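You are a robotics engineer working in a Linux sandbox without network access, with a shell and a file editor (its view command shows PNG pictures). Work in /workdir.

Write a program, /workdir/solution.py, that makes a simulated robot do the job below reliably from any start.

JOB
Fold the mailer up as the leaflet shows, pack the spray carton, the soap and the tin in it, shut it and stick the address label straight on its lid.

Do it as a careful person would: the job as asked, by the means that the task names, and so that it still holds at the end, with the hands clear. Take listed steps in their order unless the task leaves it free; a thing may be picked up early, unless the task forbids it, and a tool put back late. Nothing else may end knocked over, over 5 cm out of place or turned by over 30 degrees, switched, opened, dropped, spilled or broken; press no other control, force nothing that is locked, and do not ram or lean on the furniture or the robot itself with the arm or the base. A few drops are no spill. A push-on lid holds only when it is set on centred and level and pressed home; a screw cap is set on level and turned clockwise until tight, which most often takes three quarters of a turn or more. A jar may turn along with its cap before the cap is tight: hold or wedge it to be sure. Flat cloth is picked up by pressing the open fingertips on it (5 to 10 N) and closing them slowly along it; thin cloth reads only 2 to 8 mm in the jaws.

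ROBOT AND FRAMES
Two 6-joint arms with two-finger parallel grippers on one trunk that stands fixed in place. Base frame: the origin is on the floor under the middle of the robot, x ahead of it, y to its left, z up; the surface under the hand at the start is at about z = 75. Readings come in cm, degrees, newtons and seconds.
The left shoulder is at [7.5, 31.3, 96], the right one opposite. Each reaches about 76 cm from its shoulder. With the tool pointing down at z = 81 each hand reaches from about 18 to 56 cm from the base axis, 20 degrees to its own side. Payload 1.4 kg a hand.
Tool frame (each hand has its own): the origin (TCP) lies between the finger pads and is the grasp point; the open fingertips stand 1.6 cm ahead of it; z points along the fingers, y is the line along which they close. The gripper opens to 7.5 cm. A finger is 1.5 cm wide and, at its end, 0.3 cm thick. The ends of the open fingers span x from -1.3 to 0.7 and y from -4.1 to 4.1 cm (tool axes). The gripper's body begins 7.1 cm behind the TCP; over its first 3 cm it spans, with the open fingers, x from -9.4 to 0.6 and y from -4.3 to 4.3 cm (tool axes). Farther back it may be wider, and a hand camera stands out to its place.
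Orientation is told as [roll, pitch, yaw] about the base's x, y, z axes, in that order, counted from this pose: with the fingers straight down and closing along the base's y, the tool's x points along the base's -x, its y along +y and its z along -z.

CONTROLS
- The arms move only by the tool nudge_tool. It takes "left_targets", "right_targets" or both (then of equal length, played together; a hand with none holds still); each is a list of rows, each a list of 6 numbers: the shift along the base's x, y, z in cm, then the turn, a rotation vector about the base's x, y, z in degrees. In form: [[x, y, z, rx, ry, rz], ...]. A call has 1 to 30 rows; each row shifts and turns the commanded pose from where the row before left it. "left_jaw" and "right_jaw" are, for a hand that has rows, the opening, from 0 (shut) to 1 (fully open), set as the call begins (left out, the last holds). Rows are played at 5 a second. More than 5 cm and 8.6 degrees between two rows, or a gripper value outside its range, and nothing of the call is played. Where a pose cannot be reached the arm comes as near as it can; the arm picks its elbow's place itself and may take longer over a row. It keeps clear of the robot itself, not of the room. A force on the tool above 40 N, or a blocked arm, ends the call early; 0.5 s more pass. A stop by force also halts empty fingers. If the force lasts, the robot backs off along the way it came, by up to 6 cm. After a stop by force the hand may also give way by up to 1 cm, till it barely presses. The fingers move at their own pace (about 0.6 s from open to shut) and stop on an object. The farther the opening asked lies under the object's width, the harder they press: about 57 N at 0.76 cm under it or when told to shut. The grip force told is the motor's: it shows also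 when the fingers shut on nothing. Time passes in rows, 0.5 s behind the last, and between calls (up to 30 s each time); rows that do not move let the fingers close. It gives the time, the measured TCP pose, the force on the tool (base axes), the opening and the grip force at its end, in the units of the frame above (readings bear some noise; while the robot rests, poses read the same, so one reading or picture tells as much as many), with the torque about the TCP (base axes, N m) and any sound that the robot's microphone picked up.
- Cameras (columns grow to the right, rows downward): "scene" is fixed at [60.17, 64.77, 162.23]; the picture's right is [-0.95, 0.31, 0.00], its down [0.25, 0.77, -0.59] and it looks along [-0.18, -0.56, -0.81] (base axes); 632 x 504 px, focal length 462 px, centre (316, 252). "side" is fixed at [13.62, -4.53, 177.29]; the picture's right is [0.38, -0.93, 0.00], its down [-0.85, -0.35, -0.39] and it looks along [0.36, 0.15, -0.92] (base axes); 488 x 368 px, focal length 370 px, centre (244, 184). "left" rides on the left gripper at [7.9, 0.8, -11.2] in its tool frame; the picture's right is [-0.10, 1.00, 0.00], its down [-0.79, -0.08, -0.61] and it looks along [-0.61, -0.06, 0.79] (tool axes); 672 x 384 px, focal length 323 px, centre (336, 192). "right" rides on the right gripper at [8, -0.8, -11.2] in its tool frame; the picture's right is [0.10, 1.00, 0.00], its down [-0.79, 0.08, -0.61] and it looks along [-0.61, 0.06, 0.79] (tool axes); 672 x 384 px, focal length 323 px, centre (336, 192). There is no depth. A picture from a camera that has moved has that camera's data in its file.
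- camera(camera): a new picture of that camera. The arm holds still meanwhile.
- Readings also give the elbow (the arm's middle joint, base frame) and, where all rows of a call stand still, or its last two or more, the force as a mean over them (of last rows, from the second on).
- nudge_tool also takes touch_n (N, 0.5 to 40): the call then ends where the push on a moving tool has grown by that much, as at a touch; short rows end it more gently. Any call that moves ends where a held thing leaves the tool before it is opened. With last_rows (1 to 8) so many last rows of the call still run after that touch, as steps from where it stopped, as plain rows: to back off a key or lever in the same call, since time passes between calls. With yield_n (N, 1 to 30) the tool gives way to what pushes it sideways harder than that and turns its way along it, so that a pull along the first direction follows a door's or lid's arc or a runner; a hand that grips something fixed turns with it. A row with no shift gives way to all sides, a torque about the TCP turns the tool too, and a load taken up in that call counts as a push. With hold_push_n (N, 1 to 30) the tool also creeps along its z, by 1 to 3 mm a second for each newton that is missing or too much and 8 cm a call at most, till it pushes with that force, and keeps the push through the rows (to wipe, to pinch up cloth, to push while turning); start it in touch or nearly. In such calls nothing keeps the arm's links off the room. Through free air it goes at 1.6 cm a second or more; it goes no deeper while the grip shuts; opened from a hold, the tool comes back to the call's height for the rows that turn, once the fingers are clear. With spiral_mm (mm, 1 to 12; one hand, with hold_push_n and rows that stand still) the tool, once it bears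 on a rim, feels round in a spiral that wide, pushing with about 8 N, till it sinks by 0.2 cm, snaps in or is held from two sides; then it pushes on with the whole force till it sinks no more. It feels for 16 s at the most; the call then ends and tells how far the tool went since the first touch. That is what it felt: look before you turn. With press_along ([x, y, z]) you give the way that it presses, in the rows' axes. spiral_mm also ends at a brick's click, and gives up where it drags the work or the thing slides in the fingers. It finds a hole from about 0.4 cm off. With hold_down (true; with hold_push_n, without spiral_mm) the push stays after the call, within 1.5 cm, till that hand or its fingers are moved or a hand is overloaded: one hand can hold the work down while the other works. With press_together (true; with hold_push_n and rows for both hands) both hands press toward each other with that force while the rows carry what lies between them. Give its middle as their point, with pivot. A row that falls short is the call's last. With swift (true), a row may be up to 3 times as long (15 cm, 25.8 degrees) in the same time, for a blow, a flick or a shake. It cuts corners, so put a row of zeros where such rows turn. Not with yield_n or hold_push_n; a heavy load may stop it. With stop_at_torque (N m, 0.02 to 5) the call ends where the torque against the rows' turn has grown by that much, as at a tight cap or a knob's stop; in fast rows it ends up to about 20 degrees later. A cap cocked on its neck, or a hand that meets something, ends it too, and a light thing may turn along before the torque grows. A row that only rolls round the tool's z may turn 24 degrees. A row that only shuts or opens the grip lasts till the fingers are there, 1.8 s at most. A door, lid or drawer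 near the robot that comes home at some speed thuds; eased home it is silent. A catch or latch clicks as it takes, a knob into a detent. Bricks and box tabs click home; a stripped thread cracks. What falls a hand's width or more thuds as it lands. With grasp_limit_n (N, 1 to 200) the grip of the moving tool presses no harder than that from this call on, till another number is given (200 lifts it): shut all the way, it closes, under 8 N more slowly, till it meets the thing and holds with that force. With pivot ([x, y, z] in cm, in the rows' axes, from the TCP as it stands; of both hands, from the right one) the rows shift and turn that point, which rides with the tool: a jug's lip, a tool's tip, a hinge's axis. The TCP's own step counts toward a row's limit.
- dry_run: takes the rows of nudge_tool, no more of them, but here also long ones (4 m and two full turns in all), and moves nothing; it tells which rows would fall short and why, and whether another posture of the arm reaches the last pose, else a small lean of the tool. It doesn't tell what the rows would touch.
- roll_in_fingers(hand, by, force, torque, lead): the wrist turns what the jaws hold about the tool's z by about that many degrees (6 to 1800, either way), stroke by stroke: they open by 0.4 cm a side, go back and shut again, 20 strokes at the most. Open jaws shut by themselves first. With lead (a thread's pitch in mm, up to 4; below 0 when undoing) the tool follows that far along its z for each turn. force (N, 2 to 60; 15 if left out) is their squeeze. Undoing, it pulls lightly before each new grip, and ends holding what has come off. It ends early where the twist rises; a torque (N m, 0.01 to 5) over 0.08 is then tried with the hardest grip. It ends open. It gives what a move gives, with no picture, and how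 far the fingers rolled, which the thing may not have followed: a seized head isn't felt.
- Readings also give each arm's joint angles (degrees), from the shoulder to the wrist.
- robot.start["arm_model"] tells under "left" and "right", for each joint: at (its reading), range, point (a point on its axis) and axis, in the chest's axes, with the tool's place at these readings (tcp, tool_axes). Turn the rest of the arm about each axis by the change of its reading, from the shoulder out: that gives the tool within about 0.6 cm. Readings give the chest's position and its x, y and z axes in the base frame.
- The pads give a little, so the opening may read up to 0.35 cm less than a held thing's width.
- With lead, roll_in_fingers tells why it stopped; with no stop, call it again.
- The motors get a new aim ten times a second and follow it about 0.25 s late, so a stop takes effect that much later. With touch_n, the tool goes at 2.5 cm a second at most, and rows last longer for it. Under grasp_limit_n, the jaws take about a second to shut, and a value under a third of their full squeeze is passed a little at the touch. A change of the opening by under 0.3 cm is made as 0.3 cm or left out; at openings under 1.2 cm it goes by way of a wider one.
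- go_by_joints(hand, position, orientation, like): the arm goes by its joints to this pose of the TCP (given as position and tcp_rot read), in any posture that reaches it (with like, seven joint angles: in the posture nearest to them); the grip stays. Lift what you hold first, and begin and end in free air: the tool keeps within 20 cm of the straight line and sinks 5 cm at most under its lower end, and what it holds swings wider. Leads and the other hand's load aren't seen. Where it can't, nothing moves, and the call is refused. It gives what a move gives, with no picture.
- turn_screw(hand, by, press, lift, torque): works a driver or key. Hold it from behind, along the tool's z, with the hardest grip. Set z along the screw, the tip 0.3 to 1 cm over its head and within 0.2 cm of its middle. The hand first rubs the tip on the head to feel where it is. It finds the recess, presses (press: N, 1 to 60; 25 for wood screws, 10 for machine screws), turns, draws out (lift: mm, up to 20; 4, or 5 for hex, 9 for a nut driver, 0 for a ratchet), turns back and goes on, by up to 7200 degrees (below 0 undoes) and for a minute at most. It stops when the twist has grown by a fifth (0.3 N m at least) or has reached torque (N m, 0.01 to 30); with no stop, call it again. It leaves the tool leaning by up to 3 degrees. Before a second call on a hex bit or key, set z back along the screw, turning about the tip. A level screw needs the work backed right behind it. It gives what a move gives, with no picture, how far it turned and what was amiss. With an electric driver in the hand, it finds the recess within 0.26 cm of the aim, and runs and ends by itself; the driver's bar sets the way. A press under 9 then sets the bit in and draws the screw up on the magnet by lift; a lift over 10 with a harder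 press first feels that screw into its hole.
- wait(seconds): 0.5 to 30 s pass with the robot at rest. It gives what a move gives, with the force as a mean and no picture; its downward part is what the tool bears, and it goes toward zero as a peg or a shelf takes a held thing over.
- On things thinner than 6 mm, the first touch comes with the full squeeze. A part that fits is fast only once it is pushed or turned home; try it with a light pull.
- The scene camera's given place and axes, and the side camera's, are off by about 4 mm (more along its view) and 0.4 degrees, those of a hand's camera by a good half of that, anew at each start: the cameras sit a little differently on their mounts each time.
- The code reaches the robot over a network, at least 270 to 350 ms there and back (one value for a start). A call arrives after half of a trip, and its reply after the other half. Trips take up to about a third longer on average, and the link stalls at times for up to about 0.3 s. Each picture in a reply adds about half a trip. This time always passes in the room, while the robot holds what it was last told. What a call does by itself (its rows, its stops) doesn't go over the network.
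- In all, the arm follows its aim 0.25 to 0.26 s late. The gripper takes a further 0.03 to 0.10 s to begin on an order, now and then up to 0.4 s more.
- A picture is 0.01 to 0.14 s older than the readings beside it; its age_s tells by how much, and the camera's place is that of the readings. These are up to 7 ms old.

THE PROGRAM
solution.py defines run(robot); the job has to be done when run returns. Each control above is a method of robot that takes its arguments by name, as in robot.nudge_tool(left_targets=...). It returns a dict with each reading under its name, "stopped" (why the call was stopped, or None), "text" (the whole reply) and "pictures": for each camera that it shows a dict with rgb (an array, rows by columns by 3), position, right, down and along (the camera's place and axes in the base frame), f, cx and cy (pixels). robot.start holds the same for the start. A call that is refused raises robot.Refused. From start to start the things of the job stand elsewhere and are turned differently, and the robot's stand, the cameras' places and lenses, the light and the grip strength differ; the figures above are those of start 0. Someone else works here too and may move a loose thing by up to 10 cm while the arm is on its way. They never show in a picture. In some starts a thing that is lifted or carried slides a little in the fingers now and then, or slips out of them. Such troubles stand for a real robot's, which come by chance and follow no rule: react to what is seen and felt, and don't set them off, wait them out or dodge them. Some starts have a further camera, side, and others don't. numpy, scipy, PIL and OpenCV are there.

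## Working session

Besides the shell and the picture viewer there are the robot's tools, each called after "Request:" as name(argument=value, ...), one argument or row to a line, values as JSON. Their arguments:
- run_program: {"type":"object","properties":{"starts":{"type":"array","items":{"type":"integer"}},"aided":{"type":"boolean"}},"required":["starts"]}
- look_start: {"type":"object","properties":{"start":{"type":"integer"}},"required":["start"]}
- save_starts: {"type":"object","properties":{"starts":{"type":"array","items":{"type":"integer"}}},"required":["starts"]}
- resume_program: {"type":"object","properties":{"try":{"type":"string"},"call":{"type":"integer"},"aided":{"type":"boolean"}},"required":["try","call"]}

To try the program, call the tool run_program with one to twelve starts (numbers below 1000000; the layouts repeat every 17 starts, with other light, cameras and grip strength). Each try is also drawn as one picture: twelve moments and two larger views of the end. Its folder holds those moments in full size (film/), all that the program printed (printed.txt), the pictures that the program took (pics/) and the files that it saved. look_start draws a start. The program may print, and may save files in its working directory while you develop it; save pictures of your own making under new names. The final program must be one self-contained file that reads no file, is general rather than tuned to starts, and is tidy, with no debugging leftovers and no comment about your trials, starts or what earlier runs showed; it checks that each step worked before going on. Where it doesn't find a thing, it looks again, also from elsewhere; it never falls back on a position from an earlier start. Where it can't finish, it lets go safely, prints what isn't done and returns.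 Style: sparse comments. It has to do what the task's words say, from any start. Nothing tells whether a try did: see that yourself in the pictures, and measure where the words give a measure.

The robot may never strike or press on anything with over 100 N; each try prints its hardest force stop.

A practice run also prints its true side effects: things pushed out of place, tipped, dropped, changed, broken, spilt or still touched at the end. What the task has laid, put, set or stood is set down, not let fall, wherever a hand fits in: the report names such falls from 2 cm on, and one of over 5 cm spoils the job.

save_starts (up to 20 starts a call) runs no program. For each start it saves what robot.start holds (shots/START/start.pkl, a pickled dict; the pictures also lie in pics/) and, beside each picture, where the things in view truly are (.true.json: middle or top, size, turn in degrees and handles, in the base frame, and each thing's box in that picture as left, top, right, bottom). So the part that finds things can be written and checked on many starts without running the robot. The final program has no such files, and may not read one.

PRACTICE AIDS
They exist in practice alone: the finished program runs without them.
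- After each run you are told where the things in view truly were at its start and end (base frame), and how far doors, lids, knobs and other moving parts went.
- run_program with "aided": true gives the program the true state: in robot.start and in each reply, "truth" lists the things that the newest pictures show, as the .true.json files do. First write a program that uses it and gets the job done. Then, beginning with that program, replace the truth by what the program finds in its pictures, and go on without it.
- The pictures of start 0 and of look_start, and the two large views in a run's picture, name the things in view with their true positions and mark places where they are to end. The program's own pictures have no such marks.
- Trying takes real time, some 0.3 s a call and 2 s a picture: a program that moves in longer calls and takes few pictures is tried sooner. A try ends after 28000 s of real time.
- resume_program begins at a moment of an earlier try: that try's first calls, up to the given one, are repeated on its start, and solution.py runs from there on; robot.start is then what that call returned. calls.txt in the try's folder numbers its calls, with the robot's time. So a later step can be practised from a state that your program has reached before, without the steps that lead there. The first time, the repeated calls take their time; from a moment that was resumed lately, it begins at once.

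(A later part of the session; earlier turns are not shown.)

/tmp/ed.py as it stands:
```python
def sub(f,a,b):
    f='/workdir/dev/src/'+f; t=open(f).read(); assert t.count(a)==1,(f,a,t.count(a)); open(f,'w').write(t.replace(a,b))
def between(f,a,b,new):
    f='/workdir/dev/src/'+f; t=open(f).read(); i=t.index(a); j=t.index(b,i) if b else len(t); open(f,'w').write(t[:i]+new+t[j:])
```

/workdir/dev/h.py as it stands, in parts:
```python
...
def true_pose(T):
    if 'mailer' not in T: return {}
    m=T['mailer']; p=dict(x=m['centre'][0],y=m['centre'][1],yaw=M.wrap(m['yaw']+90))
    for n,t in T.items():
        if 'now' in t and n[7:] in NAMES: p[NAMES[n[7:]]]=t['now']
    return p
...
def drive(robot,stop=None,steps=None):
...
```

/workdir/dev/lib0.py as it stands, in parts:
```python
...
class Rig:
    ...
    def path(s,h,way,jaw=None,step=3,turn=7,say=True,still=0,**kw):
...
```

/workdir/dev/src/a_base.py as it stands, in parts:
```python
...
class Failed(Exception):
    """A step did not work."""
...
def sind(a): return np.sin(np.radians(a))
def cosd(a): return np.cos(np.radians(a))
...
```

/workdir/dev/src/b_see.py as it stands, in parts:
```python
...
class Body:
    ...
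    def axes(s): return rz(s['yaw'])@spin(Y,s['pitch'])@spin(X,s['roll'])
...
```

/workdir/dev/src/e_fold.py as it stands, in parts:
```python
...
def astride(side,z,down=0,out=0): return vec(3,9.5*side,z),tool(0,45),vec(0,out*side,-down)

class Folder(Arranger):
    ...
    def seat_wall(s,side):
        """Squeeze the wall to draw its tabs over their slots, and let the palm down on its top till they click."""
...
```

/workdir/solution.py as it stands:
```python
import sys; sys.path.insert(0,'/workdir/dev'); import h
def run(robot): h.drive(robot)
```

```bash
cd /workdir; python3 dev/o.py 96 56 v | head -90
```

```text
### 096_start56
== seat_wall -1 call 286 t 478 | back=86 front=89 lbear=92 lfear=107 linn=18 rbear=90 rfear=90 rinn=65 rout=89 rtop=97 @41.0,18.1,1
#287 L164 r [3 -9.5 3.2] e [-0.8 0.8 0] F [0 3 0] g 2.25 | @=(41.0, 18.1, 1, 0) back=86 front=89 lbear=92 lfear=107 linn=18 ltop=1 rbear=90 rfear=90 rinn=65 rout=89 rtop=97
#288 grip r 0.84 53.9 @=(41.2, 18.1, 2, 0) lbear=95 rinn=110 rout=90 rtop=70
#289 L165 r [3 -9.5 2.8] e [-0.7 0.3 0.3] F [-5 -2 19] g 0.84 |
#290 grip r 1.29 2.4 rtop=69
#291 L165 r [3 -9.5 2] e [-0.9 -0 -0.6] F [-4 0 25] g 1.29 |
#292 L164 r [3 -9.5 3.2] e [-0.3 0.3 -0.2] F [-1 0 -2] g 1.26 | lbear=96 lfear=108
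#293 grip r 0.84 54.7 rinn=109 rtop=71
#294 L165 r [3 -9.5 2.8] e [-0.5 0.1 -0.3] F [-4 0 22] g 0.84 |
#295 grip r 1.35 6.1 lfear=107 rbear=91 rfear=91 rinn=110 rtop=69
#296 L165 r [3 -9.5 2] e [-0.8 -0 -0.6] F [-2 -1 24] g 1.35 | lfear=108
#297 L164 r [3 -9.5 3.2] e [-0.3 0.3 -0.4] F [-1 -1 -2] g 1.26 | rbear=90 rfear=90
#298 grip r 0.84 54.2 @=(41.1, 18.1, 2, 0) rtop=70
#299 L165 r [3 -9.5 2.8] e [-0.6 0 -0.7] F [-3 1 22] g 0.84 | rinn=109 rtop=71
 !! 300 ['stopped in row 1 (right hand): the force on the tool passed its limit at 40 N (the readings are from after the stop); the commanded pose is now the measured one']
#301 grip r 1.29 0.6 @=(41.2, 18.0, 2, 0) back=82 front=82 lbear=98 lfear=106 lid=-1 rinn=110 rtop=68
#302 L165 r [3 -9.5 2] e [-0.6 -0.1 -0.5] F [-3 2 23] g 1.26 | lbear=97 rinn=108 rtop=70
#303 L164 r [3 -9.5 3.2] e [-0.4 0.2 -0.8] F [1 4 -4] g 1.26 |
#304 grip r 0.84 53.9 lbear=96 rinn=110
#305 L165 r [3 -9.5 2.8] e [-0.7 -0.1 -0.9] F [-6 -2 25] g 0.84 | rtop=71
 !! 306 ['stopped in row 1 (right hand): the force on the tool passed its limit at 40 N (the readings are from after the stop); the commanded pose is now the measured one']
#307 grip r 1.05 5.3 @=(41.3, 18.0, 2, 0) lfear=103 rtop=69
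#308 L165 r [3 -9.5 2] e [-0.6 -0 -0.4] F [-3 2 21] g 1.02 | lbear=95 rinn=109
#309 L167 r [3 -9.5 2.2] e [-0.3 0.2 -0.3] F [-3 -1 6] g 1.02 | rinn=110
#310 grip r 0.87 37.2 rtop=70
== EXC call 310 Failed('the tabs did not click home') ['seat_wall:168'] | back=82 front=82 lbear=95 lfear=103 rinn=110 rtop=70 @41.3,18.0,2
```

```bash
cd /workdir; cat > /tmp/show.py <<'E'
import sys,glob; sys.path.insert(0,'/workdir/dev'); import h
from main import *
def show(g,side=-1,tag=''):
    hd=HAND[side]; p=h.true_pose(g.robot.T); a=[p.get((k,side),0) for k in('outer','top','inner')]
    d=lambda t:vec(cosd(t),sind(t)); tab=vec(9.83,.15)+6.9*d(a[0])+.68*d(a[0]+a[1])+7*d(sum(a)); arm=g.arms[hd]
    g.robot.say('>>',tag,a,'tab',tab,'f/b',p['front'],p['back'],'tip',np.round(g.tip(hd),1),'F',np.round(g.axes.T@g.last[hd+'_wrist_force']),'gap',g.gap(hd),g.last[hd+'_grip_force'],g.heard[-12:])
E
cp /tmp/show.py solution.py; cat >> solution.py <<'E'
def test(g,side=-1):
    hd=HAND[side]; arm=g.arms[hd]; arm.contact=vec(.5,0,-8.7); g.heard=''
    def step(tag,*a,**k):
        g.go(hd,astride(side,*a),still=1,**k); show(g,tag=tag)
        if 'click' in g.heard: raise Failed('click')
    def grip(*a):
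        g.grip(hd,*a); show(g,tag=f'grip{a}')
        if 'click' in g.heard: raise Failed('click')
    step('0',3.2); grip(0); step('14',2.8,14,2); grip(1.2); step('20',2,20,2)
    for F in(16,12,9,6,3): step(F,2,F,0)
    for out in(-2,-4,0,3,6): step(f'out{out}',2,6,out)
    for F in(10,15): step(F,2,F,3)
    grip(0,12)
def run(robot): h.drive(robot,steps=[(test,)])
E
```

```text
(no output)
```

Request:
resume_program(
  try="094_start56",
  call=286,
  aided=true,
)

```text
start 56: the program ran to its end; ended at 508 s after 18 calls; force stops 0; side effects: order box right side is still touched; order box right inner is still touched; order box left front ear is still touched; order box left back ear is still touched; order box right roll is still touched; picture: runs/097_start56/film.png
truly, at the start (base frame, cm): mailer middle [28.8, 15.5, 75.1], turned -114.0 degrees; spray carton middle [38.8, 46.6, 75.9], turned -67.0 degrees; mailer inside top [29.2, 15.3, 75.3], turned -114.0 degrees; soap middle [27.2, -19.9, 75.8], turned -86.0 degrees; tin middle [48.7, 30.7, 75.8], turned 78.0 degrees; address label middle [35.7, -27.0, 82.5], turned -96.0 degrees; mailer right back ear middle [32.0, 0.8, 75.1], turned to 0.0 degrees (shut 90.0, open 0.0); mailer right wall top middle [21.7, -0.1, 75.1], turned to 0.0 degrees (shut 90.0, open 0.0); mailer right outer wall middle [23.3, 3.3, 75.1], turned to -0.0 degrees (shut 90.0, open 0.0); mailer right inner wall middle [20.2, -3.5, 75.1], turned to 0.0 degrees (shut 90.0, open 0.0); mailer right lid wing middle [40.6, -2.2, 75.1], turned to 0.0 degrees (shut 90.0, open 0.0); mailer right front ear middle [15.7, 8.2, 75.1], turned to -0.0 degrees (shut 90.0, open 0.0); mailer back wall middle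 [37.1, 11.7, 75.1], turned to -0.0 degrees (shut 90.0, open 0.0); mailer lid middle [45.2, 8.0, 75.1], turned to -0.0 degrees (shut 90.0, open 0.0); mailer front wall middle [20.5, 19.2, 75.1], turned to 0.0 degrees (shut 90.0, open 0.0); mailer left front ear middle [25.6, 30.1, 75.1], turned to -0.0 degrees (shut 90.0, open 0.0)
truly, at the end (base frame, cm): mailer middle [41.2, 18.1, 75.1], turned -88.0 degrees; spray carton middle [30.6, 48.9, 75.9], turned -57.0 degrees; mailer inside top [41.6, 18.1, 75.3], turned -88.0 degrees; soap middle [27.2, -19.9, 75.8], turned -86.0 degrees; tin middle [53.7, 34.4, 75.8], turned 82.0 degrees; address label middle [35.7, -27.0, 82.5], turned -96.0 degrees; mailer right outer wall middle [41.6, 8.3, 78.6], turned to 90.4 degrees (shut 90.0, open 0.0); mailer right inner wall middle [41.6, 9.1, 78.9], turned to 109.8 degrees (shut 90.0, open 0.0); mailer right back ear middle [45.0, 8.8, 78.6], turned to 90.8 degrees (shut 90.0, open 0.0); mailer right wall top middle [41.6, 8.7, 82.2], turned to 68.8 degrees (shut 90.0, open 0.0); mailer right front ear middle [38.4, 8.6, 78.5], turned to 90.9 degrees (shut 90.0, open 0.0); mailer left front ear middle [37.5, 26.7, 78.5], turned to 107.4 degrees (shut 90.0, open 0.0); mailer left back ear middle [44.2, 27.5, 78.6], turned to 95.9 degrees (shut 90.0, open 0.0); mailer back wall middle [47.1, 18.4, 78.6], turned to 86.0 degrees (shut 90.0, open 0.0); mailer front wall middle [35.5, 17.9, 78.6], turned to 89.3 degrees (shut 90.0, open 0.0); mailer lid middle [47.7, 18.4, 87.5], turned to -0.2 degrees (shut 90.0, open 0.0)
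truly, parts that move: mailer right back ear turns from 90 (shut) to 0 (open) degrees: 0 at the start, 0 to 91 on the way, 90.8 at the end; mailer right wall top turns from 90 (shut) to 0 (open) degrees: 0 at the start, 0 to 97.3 on the way, 68.8 at the end; mailer right outer wall turns from 90 (shut) to 0 (open) degrees: -0 at the start, -0 to 90.4 on the way, 90.4 at the end; mailer right inner wall turns from 90 (shut) to 0 (open) degrees: 0 at the start, 0 to 110.5 on the way, 109.8 at the end; mailer right lid wing turns from 90 (shut) to 0 (open) degrees: 0 at the start, 0 to 0 on the way, 0 at the end; mailer right front ear turns from 90 (shut) to 0 (open) degrees: -0 at the start, -0 to 91.1 on the way, 90.9 at the end; mailer back wall turns from 90 (shut) to 0 (open) degrees: -0 at the start, -0 to 86 on the way, 86 at the end; mailer lid turns from 90 (shut) to 0 (open) degrees: -0 at the start, -0.2 to -0 on the way, -0.2 at the end
```

```bash
cd /workdir; grep -hE '^>>|!!|EXC' runs/097*/o.txt
```

```text
>> 0 [89.2, 97.2, 64.9] tab [7.01 0.34] f/b 89.0 86.0 tip [ 2.2 -8.7  3.2] F [-1.  3.  0.] gap 2.25 8.8 
>> grip(0,) [90.0, 69.6, 110.5] tab [9.2  0.29] f/b 89.1 86.0 tip [ 2.5 -9.1  3.5] F [-2. -2. -1.] gap 0.87 53.8 
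>> 14 [90.1, 70.2, 109.9] tab [9.2  0.28] f/b 89.1 86.0 tip [ 2.3 -9.2  3.1] F [-4. -0. 19.] gap 0.84 54.0 
>> grip(1.2,) [90.3, 68.8, 110.0] tab [9.05 0.29] f/b 89.1 86.0 tip [ 2.2 -9.3  1.7] F [-2.  2. 15.] gap 1.29 2.2 
>> 20 [90.2, 68.9, 109.9] tab [9.05 0.29] f/b 89.1 86.0 tip [ 2.1 -9.4  1.5] F [-3. -1. 23.] gap 1.29 2.6 
>> 16 [90.3, 68.8, 110.1] tab [9.06 0.29] f/b 89.2 86.0 tip [ 2.2 -9.2  1.6] F [-5. -5. 19.] gap 1.29 2.7 
>> 12 [90.4, 68.7, 110.1] tab [9.05 0.29] f/b 89.2 86.0 tip [ 2.2 -9.3  1.7] F [-4. -4. 15.] gap 1.32 3.5 
>> 9 [90.4, 68.7, 110.1] tab [9.05 0.29] f/b 89.2 86.0 tip [ 2.2 -9.3  1.8] F [-3. -2. 13.] gap 1.29 3.8 
>> 6 [90.4, 68.7, 110.2] tab [9.06 0.29] f/b 89.2 86.0 tip [ 2.3 -9.3  1.8] F [-3. -1. 10.] gap 1.29 3.4 
>> 3 [90.4, 68.7, 110.2] tab [9.06 0.29] f/b 89.2 86.0 tip [ 2.3 -9.2  1.9] F [-2.  0.  7.] gap 1.29 3.0 
>> out-2 [90.4, 68.7, 110.2] tab [9.06 0.29] f/b 89.2 85.9 tip [ 2.2 -9.1  1.8] F [-4. -5.  9.] gap 1.29 2.9 
>> out-4 [90.4, 68.8, 109.2] tab [8.95 0.29] f/b 89.2 85.9 tip [ 2.3 -9.   1.9] F [-3. -6. 10.] gap 1.05 16.1 
>> out0 [89.9, 69.6, 108.8] tab [9.   0.29] f/b 89.2 86.0 tip [ 2.3 -9.   1.8] F [-4. -4.  9.] gap 1.32 0.1 
>> out3 [89.8, 69.7, 108.7] tab [9.   0.29] f/b 89.3 86.0 tip [ 2.4 -9.1  1.8] F [-3.  3.  9.] gap 1.29 0.0 
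>> out6 [89.9, 69.5, 108.9] tab [9.   0.29] f/b 89.3 86.0 tip [ 2.5 -9.4  1.8] F [-4.  2. 10.] gap 1.29 0.0 
>> 10 [89.9, 69.5, 108.9] tab [9.   0.29] f/b 89.3 86.0 tip [ 2.5 -9.3  1.8] F [-3.  0. 13.] gap 1.29 0.0 
>> 15 [89.8, 70.0, 108.5] tab [9.01 0.29] f/b 89.3 86.0 tip [ 2.4 -9.3  1.7] F [-4.  1. 19.] gap 1.29 0.0 
>> grip(0, 12) [90.4, 68.8, 109.8] tab [9.02 0.29] f/b 89.3 86.0 tip [ 2.4 -9.2  1.7] F [-5. -1. 19.] gap 0.99 18.0 
```

```bash
cd /workdir; cp /tmp/show.py solution.py; cat >> solution.py <<'E'
def test(g,side=-1):
    hd=HAND[side]; arm=g.arms[hd]; arm.contact=vec(.5,0,-8.7); g.heard=''
    def step(tag,*a,**k):
        g.go(hd,astride(side,*a),still=1,**k); show(g,tag=tag)
    def grip(*a):
        g.grip(hd,*a); show(g,tag=f'grip{a}')
    step('0',3.2); grip(0); step('out',3.2,0,3)
    for F in(15,8,3): grip(0,F)
    step('down',2,5,3)
    for F in(12,20): step(F,2,F,3)
    grip(1.2); grip(0,30)
def run(robot): h.drive(robot,steps=[(test,)])
E
```

```text
(no output)
```

Request:
resume_program(
  try="094_start56",
  call=286,
  aided=true,
)

```text
start 56: the program ran to its end; ended at 494 s after 11 calls; force stops 0; side effects: order box right side is still touched; order box right inner is still touched; order box left front ear is still touched; order box left back ear is still touched; order box right roll is still touched; picture: runs/098_start56/film.png
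truly, at the start (base frame, cm): mailer middle [28.8, 15.5, 75.1], turned -114.0 degrees; spray carton middle [38.8, 46.6, 75.9], turned -67.0 degrees; mailer inside top [29.2, 15.3, 75.3], turned -114.0 degrees; soap middle [27.2, -19.9, 75.8], turned -86.0 degrees; tin middle [48.7, 30.7, 75.8], turned 78.0 degrees; address label middle [35.7, -27.0, 82.5], turned -96.0 degrees; mailer right back ear middle [32.0, 0.8, 75.1], turned to 0.0 degrees (shut 90.0, open 0.0); mailer right wall top middle [21.7, -0.1, 75.1], turned to 0.0 degrees (shut 90.0, open 0.0); mailer right outer wall middle [23.3, 3.3, 75.1], turned to -0.0 degrees (shut 90.0, open 0.0); mailer right inner wall middle [20.2, -3.5, 75.1], turned to 0.0 degrees (shut 90.0, open 0.0); mailer right lid wing middle [40.6, -2.2, 75.1], turned to 0.0 degrees (shut 90.0, open 0.0); mailer right front ear middle [15.7, 8.2, 75.1], turned to -0.0 degrees (shut 90.0, open 0.0); mailer back wall middle [37.1, 11.7, 75.1], turned to -0.0 degrees (shut 90.0, open 0.0); mailer lid middle [45.2, 8.0, 75.1], turned to -0.0 degrees (shut 90.0, open 0.0); mailer front wall middle [20.5, 19.2, 75.1], turned to 0.0 degrees (shut 90.0, open 0.0); mailer left front ear middle [25.6, 30.1, 75.1], turned to -0.0 degrees (shut 90.0, open 0.0)
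truly, at the end (base frame, cm): mailer middle [41.2, 18.1, 75.1], turned -88.0 degrees; spray carton middle [30.6, 48.9, 75.9], turned -57.0 degrees; mailer inside top [41.6, 18.1, 75.3], turned -88.0 degrees; soap middle [27.2, -19.9, 75.8], turned -86.0 degrees; tin middle [53.7, 34.4, 75.8], turned 82.0 degrees; address label middle [35.7, -27.0, 82.5], turned -96.0 degrees; mailer right outer wall middle [41.6, 8.3, 78.6], turned to 90.3 degrees (shut 90.0, open 0.0); mailer right inner wall middle [41.5, 9.0, 78.6], turned to 89.2 degrees (shut 90.0, open 0.0); mailer right back ear middle [44.9, 8.8, 78.6], turned to 90.0 degrees (shut 90.0, open 0.0); mailer right wall top middle [41.5, 8.7, 82.0], turned to 91.2 degrees (shut 90.0, open 0.0); mailer right front ear middle [38.4, 8.5, 78.5], turned to 89.9 degrees (shut 90.0, open 0.0); mailer left front ear middle [37.5, 26.7, 78.5], turned to 107.5 degrees (shut 90.0, open 0.0); mailer left back ear middle [44.2, 27.5, 78.6], turned to 95.6 degrees (shut 90.0, open 0.0); mailer back wall middle [47.0, 18.3, 78.6], turned to 86.3 degrees (shut 90.0, open 0.0); mailer front wall middle [35.5, 17.9, 78.6], turned to 89.1 degrees (shut 90.0, open 0.0); mailer lid middle [47.6, 18.4, 87.5], turned to -0.2 degrees (shut 90.0, open 0.0)
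truly, parts that move: mailer right back ear turns from 90 (shut) to 0 (open) degrees: 0 at the start, 0 to 90 on the way, 90 at the end; mailer right wall top turns from 90 (shut) to 0 (open) degrees: 0 at the start, 0 to 97.3 on the way, 91.2 at the end; mailer right outer wall turns from 90 (shut) to 0 (open) degrees: -0 at the start, -0 to 90.3 on the way, 90.3 at the end; mailer right inner wall turns from 90 (shut) to 0 (open) degrees: 0 at the start, 0 to 110.5 on the way, 89.2 at the end; mailer right lid wing turns from 90 (shut) to 0 (open) degrees: 0 at the start, 0 to 0 on the way, 0 at the end; mailer right front ear turns from 90 (shut) to 0 (open) degrees: -0 at the start, -0 to 90 on the way, 89.9 at the end; mailer back wall turns from 90 (shut) to 0 (open) degrees: -0 at the start, -0 to 86.3 on the way, 86.3 at the end; mailer lid turns from 90 (shut) to 0 (open) degrees: -0 at the start, -0.2 to -0 on the way, -0.2 at the end
```

```bash
cd /workdir; grep -hE '^>>|!!|EXC' runs/098*/o.txt
```

```text
>> 0 [89.2, 97.2, 64.9] tab [7.01 0.34] f/b 89.0 86.0 tip [ 2.2 -8.7  3.2] F [-1.  3.  0.] gap 2.25 8.8 
>> grip(0,) [90.0, 69.6, 110.5] tab [9.2  0.29] f/b 89.1 86.0 tip [ 2.5 -9.1  3.5] F [-2. -2. -1.] gap 0.87 53.9 
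>> out [90.0, 69.8, 110.3] tab [9.2  0.28] f/b 89.1 86.0 tip [ 2.5 -9.2  3.5] F [-0.  4. -1.] gap 0.84 54.1 
>> grip(0, 15) [90.0, 69.8, 110.2] tab [9.19 0.28] f/b 89.1 86.0 tip [ 2.5 -9.2  3.5] F [-1.  3.  1.] gap 0.9 18.6 
>> grip(0, 8) [90.0, 70.0, 110.1] tab [9.2  0.28] f/b 89.1 86.0 tip [ 2.5 -9.2  3.4] F [1. 6. 0.] gap 0.93 7.6 
>> grip(0, 3) [90.0, 70.0, 110.1] tab [9.2  0.28] f/b 89.1 86.0 tip [ 2.5 -9.2  3.4] F [ 1.  5. -0.] gap 0.93 6.8 
   !! 293 ['heard: click, click']
>> down [89.9, 81.8, 98.5] tab [9.19 0.15] f/b 89.1 86.2 tip [ 2.7 -9.3  2.6] F [-5. -1. 10.] gap 0.96 7.1 click, click
>> 12 [89.8, 83.0, 97.3] tab [9.19 0.14] f/b 89.1 86.3 tip [ 2.8 -9.3  1.7] F [-1.  4. 12.] gap 0.96 4.4 click, click
>> 20 [89.6, 86.8, 93.6] tab [9.2  0.09] f/b 89.1 86.3 tip [ 2.6 -9.5  1.4] F [-3.  2. 20.] gap 0.96 4.4 click, click
>> grip(1.2,) [89.6, 91.0, 89.3] tab [9.19 0.04] f/b 89.1 86.3 tip [ 2.5 -9.6  1.3] F [-1.  3. 20.] gap 1.2 0.1 click, click
>> grip(0, 30) [90.3, 91.2, 89.2] tab [9.2  0.03] f/b 89.1 86.3 tip [ 2.6 -9.5  1.4] F [-2.  0. 21.] gap 0.9 29.2 click, click
```

```bash
cd /workdir; python3 - <<'E'
import sys; sys.path.insert(0,'/tmp')
from ed import *
between('e_fold.py','    def seat_wall','        if \'click\' not in s.heard','''    def seat_wall(s,side):
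        """Squeeze the wall to draw its tabs over their slots, slacken the grip and push till they click."""
        h=HAND[side]; arm=s.arms[h]; s.heard=''
        for _ in range(3):
            s.go(h,astride(side,3.2)); s.grip(h,0); s.go(h,astride(side,3.2,0,3),jaw=0,grasp_limit_n=3,still=4)
            arm.contact=vec(.5,0,-8.7); s.go(h,astride(side,2,5,3),astride(side,2,19,3),step=.4,still=3); s.grip(h,1.2)
            s.go(h,astride(side,2.2,8)); arm.contact=ZERO
            if 'click' in s.heard: break
        s.grip(h,0,30)
''')
E
cat > solution.py <<'E'
import sys; sys.path.insert(0,'/workdir/dev'); import h
def run(robot): h.drive(robot)
E
```

```text
(no output)
```

Request:
resume_program(
  try="094_start56",
  call=286,
  aided=true,
)

```text
start 56: the program ran to its end; ended at 934 s after 245 calls; force stops 0; side effects: none; picture: runs/099_start56/film.png
truly, at the start (base frame, cm): mailer middle [28.8, 15.5, 75.1], turned -114.0 degrees; spray carton middle [38.8, 46.6, 75.9], turned -67.0 degrees; mailer inside top [29.2, 15.3, 75.3], turned -114.0 degrees; soap middle [27.2, -19.9, 75.8], turned -86.0 degrees; tin middle [48.7, 30.7, 75.8], turned 78.0 degrees; address label middle [35.7, -27.0, 82.5], turned -96.0 degrees; mailer right back ear middle [32.0, 0.8, 75.1], turned to 0.0 degrees (shut 90.0, open 0.0); mailer right wall top middle [21.7, -0.1, 75.1], turned to 0.0 degrees (shut 90.0, open 0.0); mailer right outer wall middle [23.3, 3.3, 75.1], turned to -0.0 degrees (shut 90.0, open 0.0); mailer right inner wall middle [20.2, -3.5, 75.1], turned to 0.0 degrees (shut 90.0, open 0.0); mailer right lid wing middle [40.6, -2.2, 75.1], turned to 0.0 degrees (shut 90.0, open 0.0); mailer right front ear middle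 [15.7, 8.2, 75.1], turned to -0.0 degrees (shut 90.0, open 0.0); mailer back wall middle [37.1, 11.7, 75.1], turned to -0.0 degrees (shut 90.0, open 0.0); mailer lid middle [45.2, 8.0, 75.1], turned to -0.0 degrees (shut 90.0, open 0.0); mailer front wall middle [20.5, 19.2, 75.1], turned to 0.0 degrees (shut 90.0, open 0.0); mailer left front ear middle [25.6, 30.1, 75.1], turned to -0.0 degrees (shut 90.0, open 0.0)
truly, at the end (base frame, cm): address label middle [41.2, -0.9, 82.0], turned -90.0 degrees; label feeder middle [40.0, -27.4, 78.7], turned -96.0 degrees; mailer right wall top middle [41.0, -8.4, 82.1], turned to 88.2 degrees (shut 90.0, open 0.0); mailer left wall top middle [41.1, 10.6, 82.1], turned to 88.6 degrees (shut 90.0, open 0.0); mailer left front ear middle [38.0, 10.6, 78.5], turned to 89.5 degrees (shut 90.0, open 0.0); mailer right outer wall middle [41.0, -8.8, 78.6], turned to 89.6 degrees (shut 90.0, open 0.0); mailer left outer wall middle [41.1, 10.9, 78.6], turned to 89.6 degrees (shut 90.0, open 0.0); mailer right lid wing middle [41.2, -7.7, 79.3], turned to 89.2 degrees (shut 90.0, open 0.0); mailer left lid wing middle [41.3, 9.8, 79.3], turned to 89.2 degrees (shut 90.0, open 0.0); mailer right inner wall middle [41.0, -8.1, 78.7], turned to 91.2 degrees (shut 90.0, open 0.0); mailer left inner wall middle [41.1, 10.2, 78.7], turned to 90.8 degrees (shut 90.0, open 0.0); mailer lid middle [41.1, 1.1, 81.8], turned to 91.4 degrees (shut 90.0, open 0.0); mailer front wall middle [35.4, 1.1, 78.6], turned to 89.4 degrees (shut 90.0, open 0.0); mailer tuck flap middle [35.7, 1.1, 78.5], turned to 88.2 degrees (shut 90.0, open 0.0); mailer back wall middle [46.7, 1.0, 78.6], turned to 91.0 degrees (shut 90.0, open 0.0); mailer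 leaflet middle [75.0, 7.8, 88.3], turned -90.0 degrees
truly, parts that move: mailer right back ear turns from 90 (shut) to 0 (open) degrees: 0 at the start, 0 to 89.8 on the way, 89.5 at the end; mailer right wall top turns from 90 (shut) to 0 (open) degrees: 0 at the start, 0 to 97.3 on the way, 88.2 at the end; mailer right outer wall turns from 90 (shut) to 0 (open) degrees: -0 at the start, -0 to 90.3 on the way, 89.6 at the end; mailer right inner wall turns from 90 (shut) to 0 (open) degrees: 0 at the start, 0 to 110.3 on the way, 91.2 at the end; mailer right lid wing turns from 90 (shut) to 0 (open) degrees: 0 at the start, 0 to 165.1 on the way, 89.2 at the end; mailer right front ear turns from 90 (shut) to 0 (open) degrees: -0 at the start, -0 to 90 on the way, 89.5 at the end; mailer back wall turns from 90 (shut) to 0 (open) degrees: -0 at the start, -0 to 91.1 on the way, 91 at the end; mailer lid turns from 90 (shut) to 0 (open) degrees: -0 at the start, -35.9 to 91.4 on the way, 91.4 at the end
```

```bash
cd /workdir; python3 dev/o.py 99 56 v | head -90
```

```text
### 099_start56
== seat_wall -1 call 286 t 478 | back=86 front=89 lbear=92 lfear=107 linn=18 rbear=90 rfear=90 rinn=65 rout=89 rtop=97 @41.0,18.1,1
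#287 L164 r [3 -9.5 3.2] e [-0.8 0.8 0] F [0 3 0] g 2.25 | @=(41.0, 18.1, 1, 0) back=86 front=89 lbear=92 lfear=107 linn=18 ltop=1 rbear=90 rfear=90 rinn=65 rout=89 rtop=97
#288 grip r 0.84 53.9 @=(41.2, 18.1, 2, 0) lbear=95 rinn=110 rout=90 rtop=70
#289 L164 r [3 -9.5 3.2] e [-0.5 0.3 0.2] F [-1 3 0] g 0.93 |
 !! 290 ['heard: click, click']
#290 L165 r [3 -9.5 2] e [-0.6 -0.1 -0.7] F [-2 4 20] g 0.96 | rinn=95 rtop=85
#291 grip r 1.2 0.1 lbear=96 rinn=88 rtop=91
#292 L166 r [3 -9.5 2.2] e [-0.2 0.4 -0.3] F [2 3 4] g 1.2 |
#293 grip r 0.9 30.7 rinn=89
== unbar call 293 t 490 | lbear=96 rinn=89 rtop=91 @41.2,18.1,2
#294 L145 l [-7 15 15] e [0.2 -0.1 0.2] F [1 0 0] g 5.97 | back=87
 @298 L146 at [41 18.1 2] err [-0.2 0 0] 1112 0.87 lfear:99/107 lbear:90/96
#299 L146 r [3 -9.5 1.9] e [-0.3 -0 -0] F [-5 -5 3] g 0.87 | @=(41.6, 17.9, 3, 0)
#300 L179 r [2.9 -17.7 1.9] e [-0.1 -0.1 -0] F [0 1 -1] g 0.87 | @=(42.4, 9.6, 1, 0)
#301 L15 r [3 -9.5 1.9] e [-0.2 -0 -0.1] F [2 2 5] g 0.87 |
 @305 L146 at [42.1 9.7 0.4] err [-0.3 0.1 -0.6] 985 0.87 lfear:99/107
== roll_wall 1 call 305 t 504 | @42.4,9.6,1
#306 L10 l [-0.5 26 1.2] e [-0.1 -0.1 -0.1] F [-4 -4 1] g 0.0 | @=(42.4, 9.7, 1, 0)
#307 L154 l [-0.5 11.4 11.1] e [0.4 0.3 0.3] F [-1 2 -1] g 0.0 | @=(42.5, 9.6, 0, 0) lfear=103 linn=36 lout=63 ltop=12
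#308 L155 l [-0.5 12.8 9.6] e [0.5 0.1 0.3] F [1 -1 2] g 7.47 | linn=29 lout=82 ltop=8
#309 L156 l [-0.5 8.3 6.6] e [0.3 0.5 0] F [1 3 3] g 7.47 | lbear=97 linn=41 lout=91 ltop=53
#310 L157 l [-0.5 7.8 5.2] e [0.3 -0.1 0] F [-3 2 2] g 5.76 | lbear=96 lout=90 ltop=75
#311 L157 l [-0.5 7.9 4.3] e [0.2 -0.4 -0.1] F [-4 2 2] g 4.56 | lfear=98 linn=44 ltop=87
#312 L158 l [3 8.2 3.6] e [-0.6 -0.4 -0.5] F [0 0 3] g 3.93 | @=(42.6, 9.6, 0, 0) lbear=91 lfear=92 linn=48 lout=89 ltop=98
#313 L159 l [3 9.5 3.2] e [-0.3 -1 -0.2] F [-1 -1 3] g 2.34 | @=(42.7, 9.6, -1, 0) lbear=90 lfear=90 linn=65 ltop=97
#314 grip l 2.34 8.4
== seat_wall 1 call 314 t 526 | lbear=90 lfear=90 linn=65 lout=89 ltop=97 @42.7,9.6,-1
#315 L164 l [3 9.5 3.2] e [-0.3 -1 -0.2] F [-1 -2 3] g 2.34 |
#316 grip l 0.84 53.9 @=(42.9, 9.4, -1, 0) linn=110 lout=90 ltop=70
#317 L164 l [3 9.5 3.2] e [0 -0.4 -0] F [-1 -4 3] g 0.93 | @=(42.9, 9.5, -1, 0) linn=109 ltop=71
 !! 318 ['heard: click, click']
#318 L165 l [3 9.5 2] e [-0 -0.2 -0.2] F [0 -4 18] g 0.96 | linn=96 ltop=84
#319 grip l 1.17 0.1 @=(42.9, 9.7, -1, 0) linn=89 ltop=91
#320 L166 l [3 9.5 2.2] e [0 -0.3 -0.2] F [2 -1 1] g 1.2 | @=(42.8, 9.7, -1, 0)
#321 grip l 0.9 30.6 linn=90
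== leave_walls call 321 t 537 | linn=90 ltop=91 @42.8,9.7,-1
#322 L181 l [3 9.2 1.9] e [-0.1 0.1 -0.1] F [-6 5 6] g 0.9 | linn=89
#322 L181 r [2.1 -9.2 1.7] e [0.2 -0.2 0.1] F [4 1 -1] g 0.9 |
#323 L179 l [2.4 9.5 1.9] e [-0.1 0.1 0] F [0 -1 0] g 0.9 | @=(42.1, 10.0, -1, 0)
#323 L179 r [1.4 -8.8 1.7] e [0.2 -0.2 0.1] F [3 0 -1] g 0.9 |
#324 L181 l [3 9.2 1.9] e [-0 0 0.1] F [1 -2 -2] g 2.58 | ltop=90 rtop=90
#324 L181 r [2.1 -9.2 1.7] e [-0.3 0.4 0.2] F [2 2 -2] g 2.58 |
#325 L182 l [-5 14 13] e [-0.1 -0.1 0.2] F [-1 -1 -2] g 2.58 |
#325 L182 r [-5 -14 13] e [-0 0.1 0.3] F [0 1 -2] g 2.58 |
#326 L87 l [-6 22 18] e [-0.2 -0.1 0] F [-5 -1 -3] g 2.58 |
#326 L87 r [-6 -22 18] e [-0.1 0.2 0.4] F [-3 -1 -3] g 2.58 |
 @330 L183 at [41.8 9.9 -1.3] err [-0.3 -0.1 -0.3] 1330 0.88
== pack spray carton call 330 t 547 | @42.1,10.0,-1
#331 L83 l [-6.8 21.9 18] e [-0.1 -0.1 0] F [-3 0 -2] g 2.58 |
#332 L10 l [31 48.5 12.5] e [-0.1 -0.1 -0.1] F [-1 -2 0] g 7.47 |
 @333 spray [30.6 49 123.5] err [-0 0.1 0.5] 145 0.85
#334 L10 l [30.6 49 5] e [0 0.3 -0.1] F [1 0 2] g 7.47 | back=89
 @335 spray [30.7 49.1 123.4] err [0.1 0.2 0.4] 168 0.84
#336 L21 l [30.7 49.1 0.5] e [-0.2 -0 0.1] F [0 0 1] g 7.47 |
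#337 grip l 3.36 16.4
#338 L21 l [30.7 49.1 3.8] e [-0.1 -0.2 0.2] F [1 2 -4] g 3.36 |
#340 L10 l [2 3 11.5] e [0 -0.6 -0.3] F [-2 2 -1] g 3.36 | @=(39.7, 1.0, -16, 0) back=90 lid=1
 @344 L29 at [39.6 0.9 -15.7] err [-0.1 -0.1 0.3] 757 0.65
 !! 345 ['the left forearm leant on something, up to 6 N']
#345 L29 l [3 3 3.2] e [2 -0.7 2.9] F [-4 1 6] g 3.36 | @=(40.3, 0.9, -18, 10) lid=12
 !! 346 ['the left forearm leant on something, up to 7 N']
#346 L29 l [3 3 1] e [0.1 0.1 0.3] F [-1 0 3] g 3.36 | @=(42.3, 0.1, -13, 0) front=90 lid=-1
#347 grip l 4.14 0.2 @=(42.2, 0.1, -13, 0) front=89 lid=0 linn=90
#348 L30 l [-3 6 13] e [0.4 0 0.5] F [5 -3 1] g 4.14 |
#349 L87 l [-11.7 19.5 18] e [0.2 0.1 0.4] F [-4 -1 -2] g 4.14 |
== pack tin call 349 t 598 | back=90 @42.2,0.1,-13
#350 L83 l [-11.7 19.5 18] e [0.2 0.1 0.6] F [1 -1 -1] g 4.14 |
#351 L10 l [52.8 34.4 12.5] e [0.1 0.3 -0] F [0 -1 0] g 7.5 |
 @352 tin [53.9 34.2 0.1] err [0.2 -0.2 -0] 36 1.0
#353 L10 l [53.9 34.2 5] e [0.1 -0.3 0.1] F [-4 2 1] g 7.5 |
 @354 tin [53.9 34.1 -0] err [0.2 -0.3 -0] 36 1.0
#355 L21 l [53.9 34.1 0.5] e [-0.1 0 -0] F [0 0 2] g 7.5 |
#356 grip l 4.41 16.1
#357 L21 l [53.9 34.1 3.8] e [-0 -0.2 0.3] F [-3 1 -2] g 4.41 |
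#358 L10 l [-2.7 2.6 11.5] e [-0.3 0.2 -0.3] F [-6 4 -2] g 4.41 |
 @362 L29 at [41.8 0.1 -12.6] err [-0.4 -0 0.4] 893 0.77
#363 L29 l [-1.7 2.6 2.8] e [0 0.1 0.1] F [-3 0 1] g 4.41 | lid=-2
#364 L29 l [-1.7 2.6 0.5] e [0.1 -0.1 1.8] F [-3 1 9] g 4.41 |
#365 grip l 5.31 0.2
#366 L30 l [-3 5.6 13] e [0.4 -0.1 0.7] F [5 -3 0] g 5.31 |
#367 L87 l [-10.7 20.2 18] e [0.2 -0.2 0.5] F [1 -1 -2] g 5.31 |
== pack soap call 367 t 628 | lid=-2 @42.2,0.1,-13
#368 L83 r [-3.5 -13.2 18] e [0.1 0.3 0.9] F [1 1 0] g 2.58 |
#369 L10 r [26.5 -20.3 12.5] e [0.3 0.3 0.4] F [4 2 2] g 7.47 |
 @370 soap [26.7 -19.6 93.3] err [-0.5 0.3 -0.7] 121 0.85
#371 L10 r [26.7 -19.6 5] e [-0.2 0.2 0.1] F [0 -2 1] g 7.47 |
 @372 soap [26.7 -19.7 93.5] err [-0.5 0.2 -0.5] 134 0.77
#373 L21 r [26.7 -19.7 0.5] e [-0.3 -0.1 -0.1] F [0 0 2] g 7.47 |
#374 grip r 4.65 15.9
```

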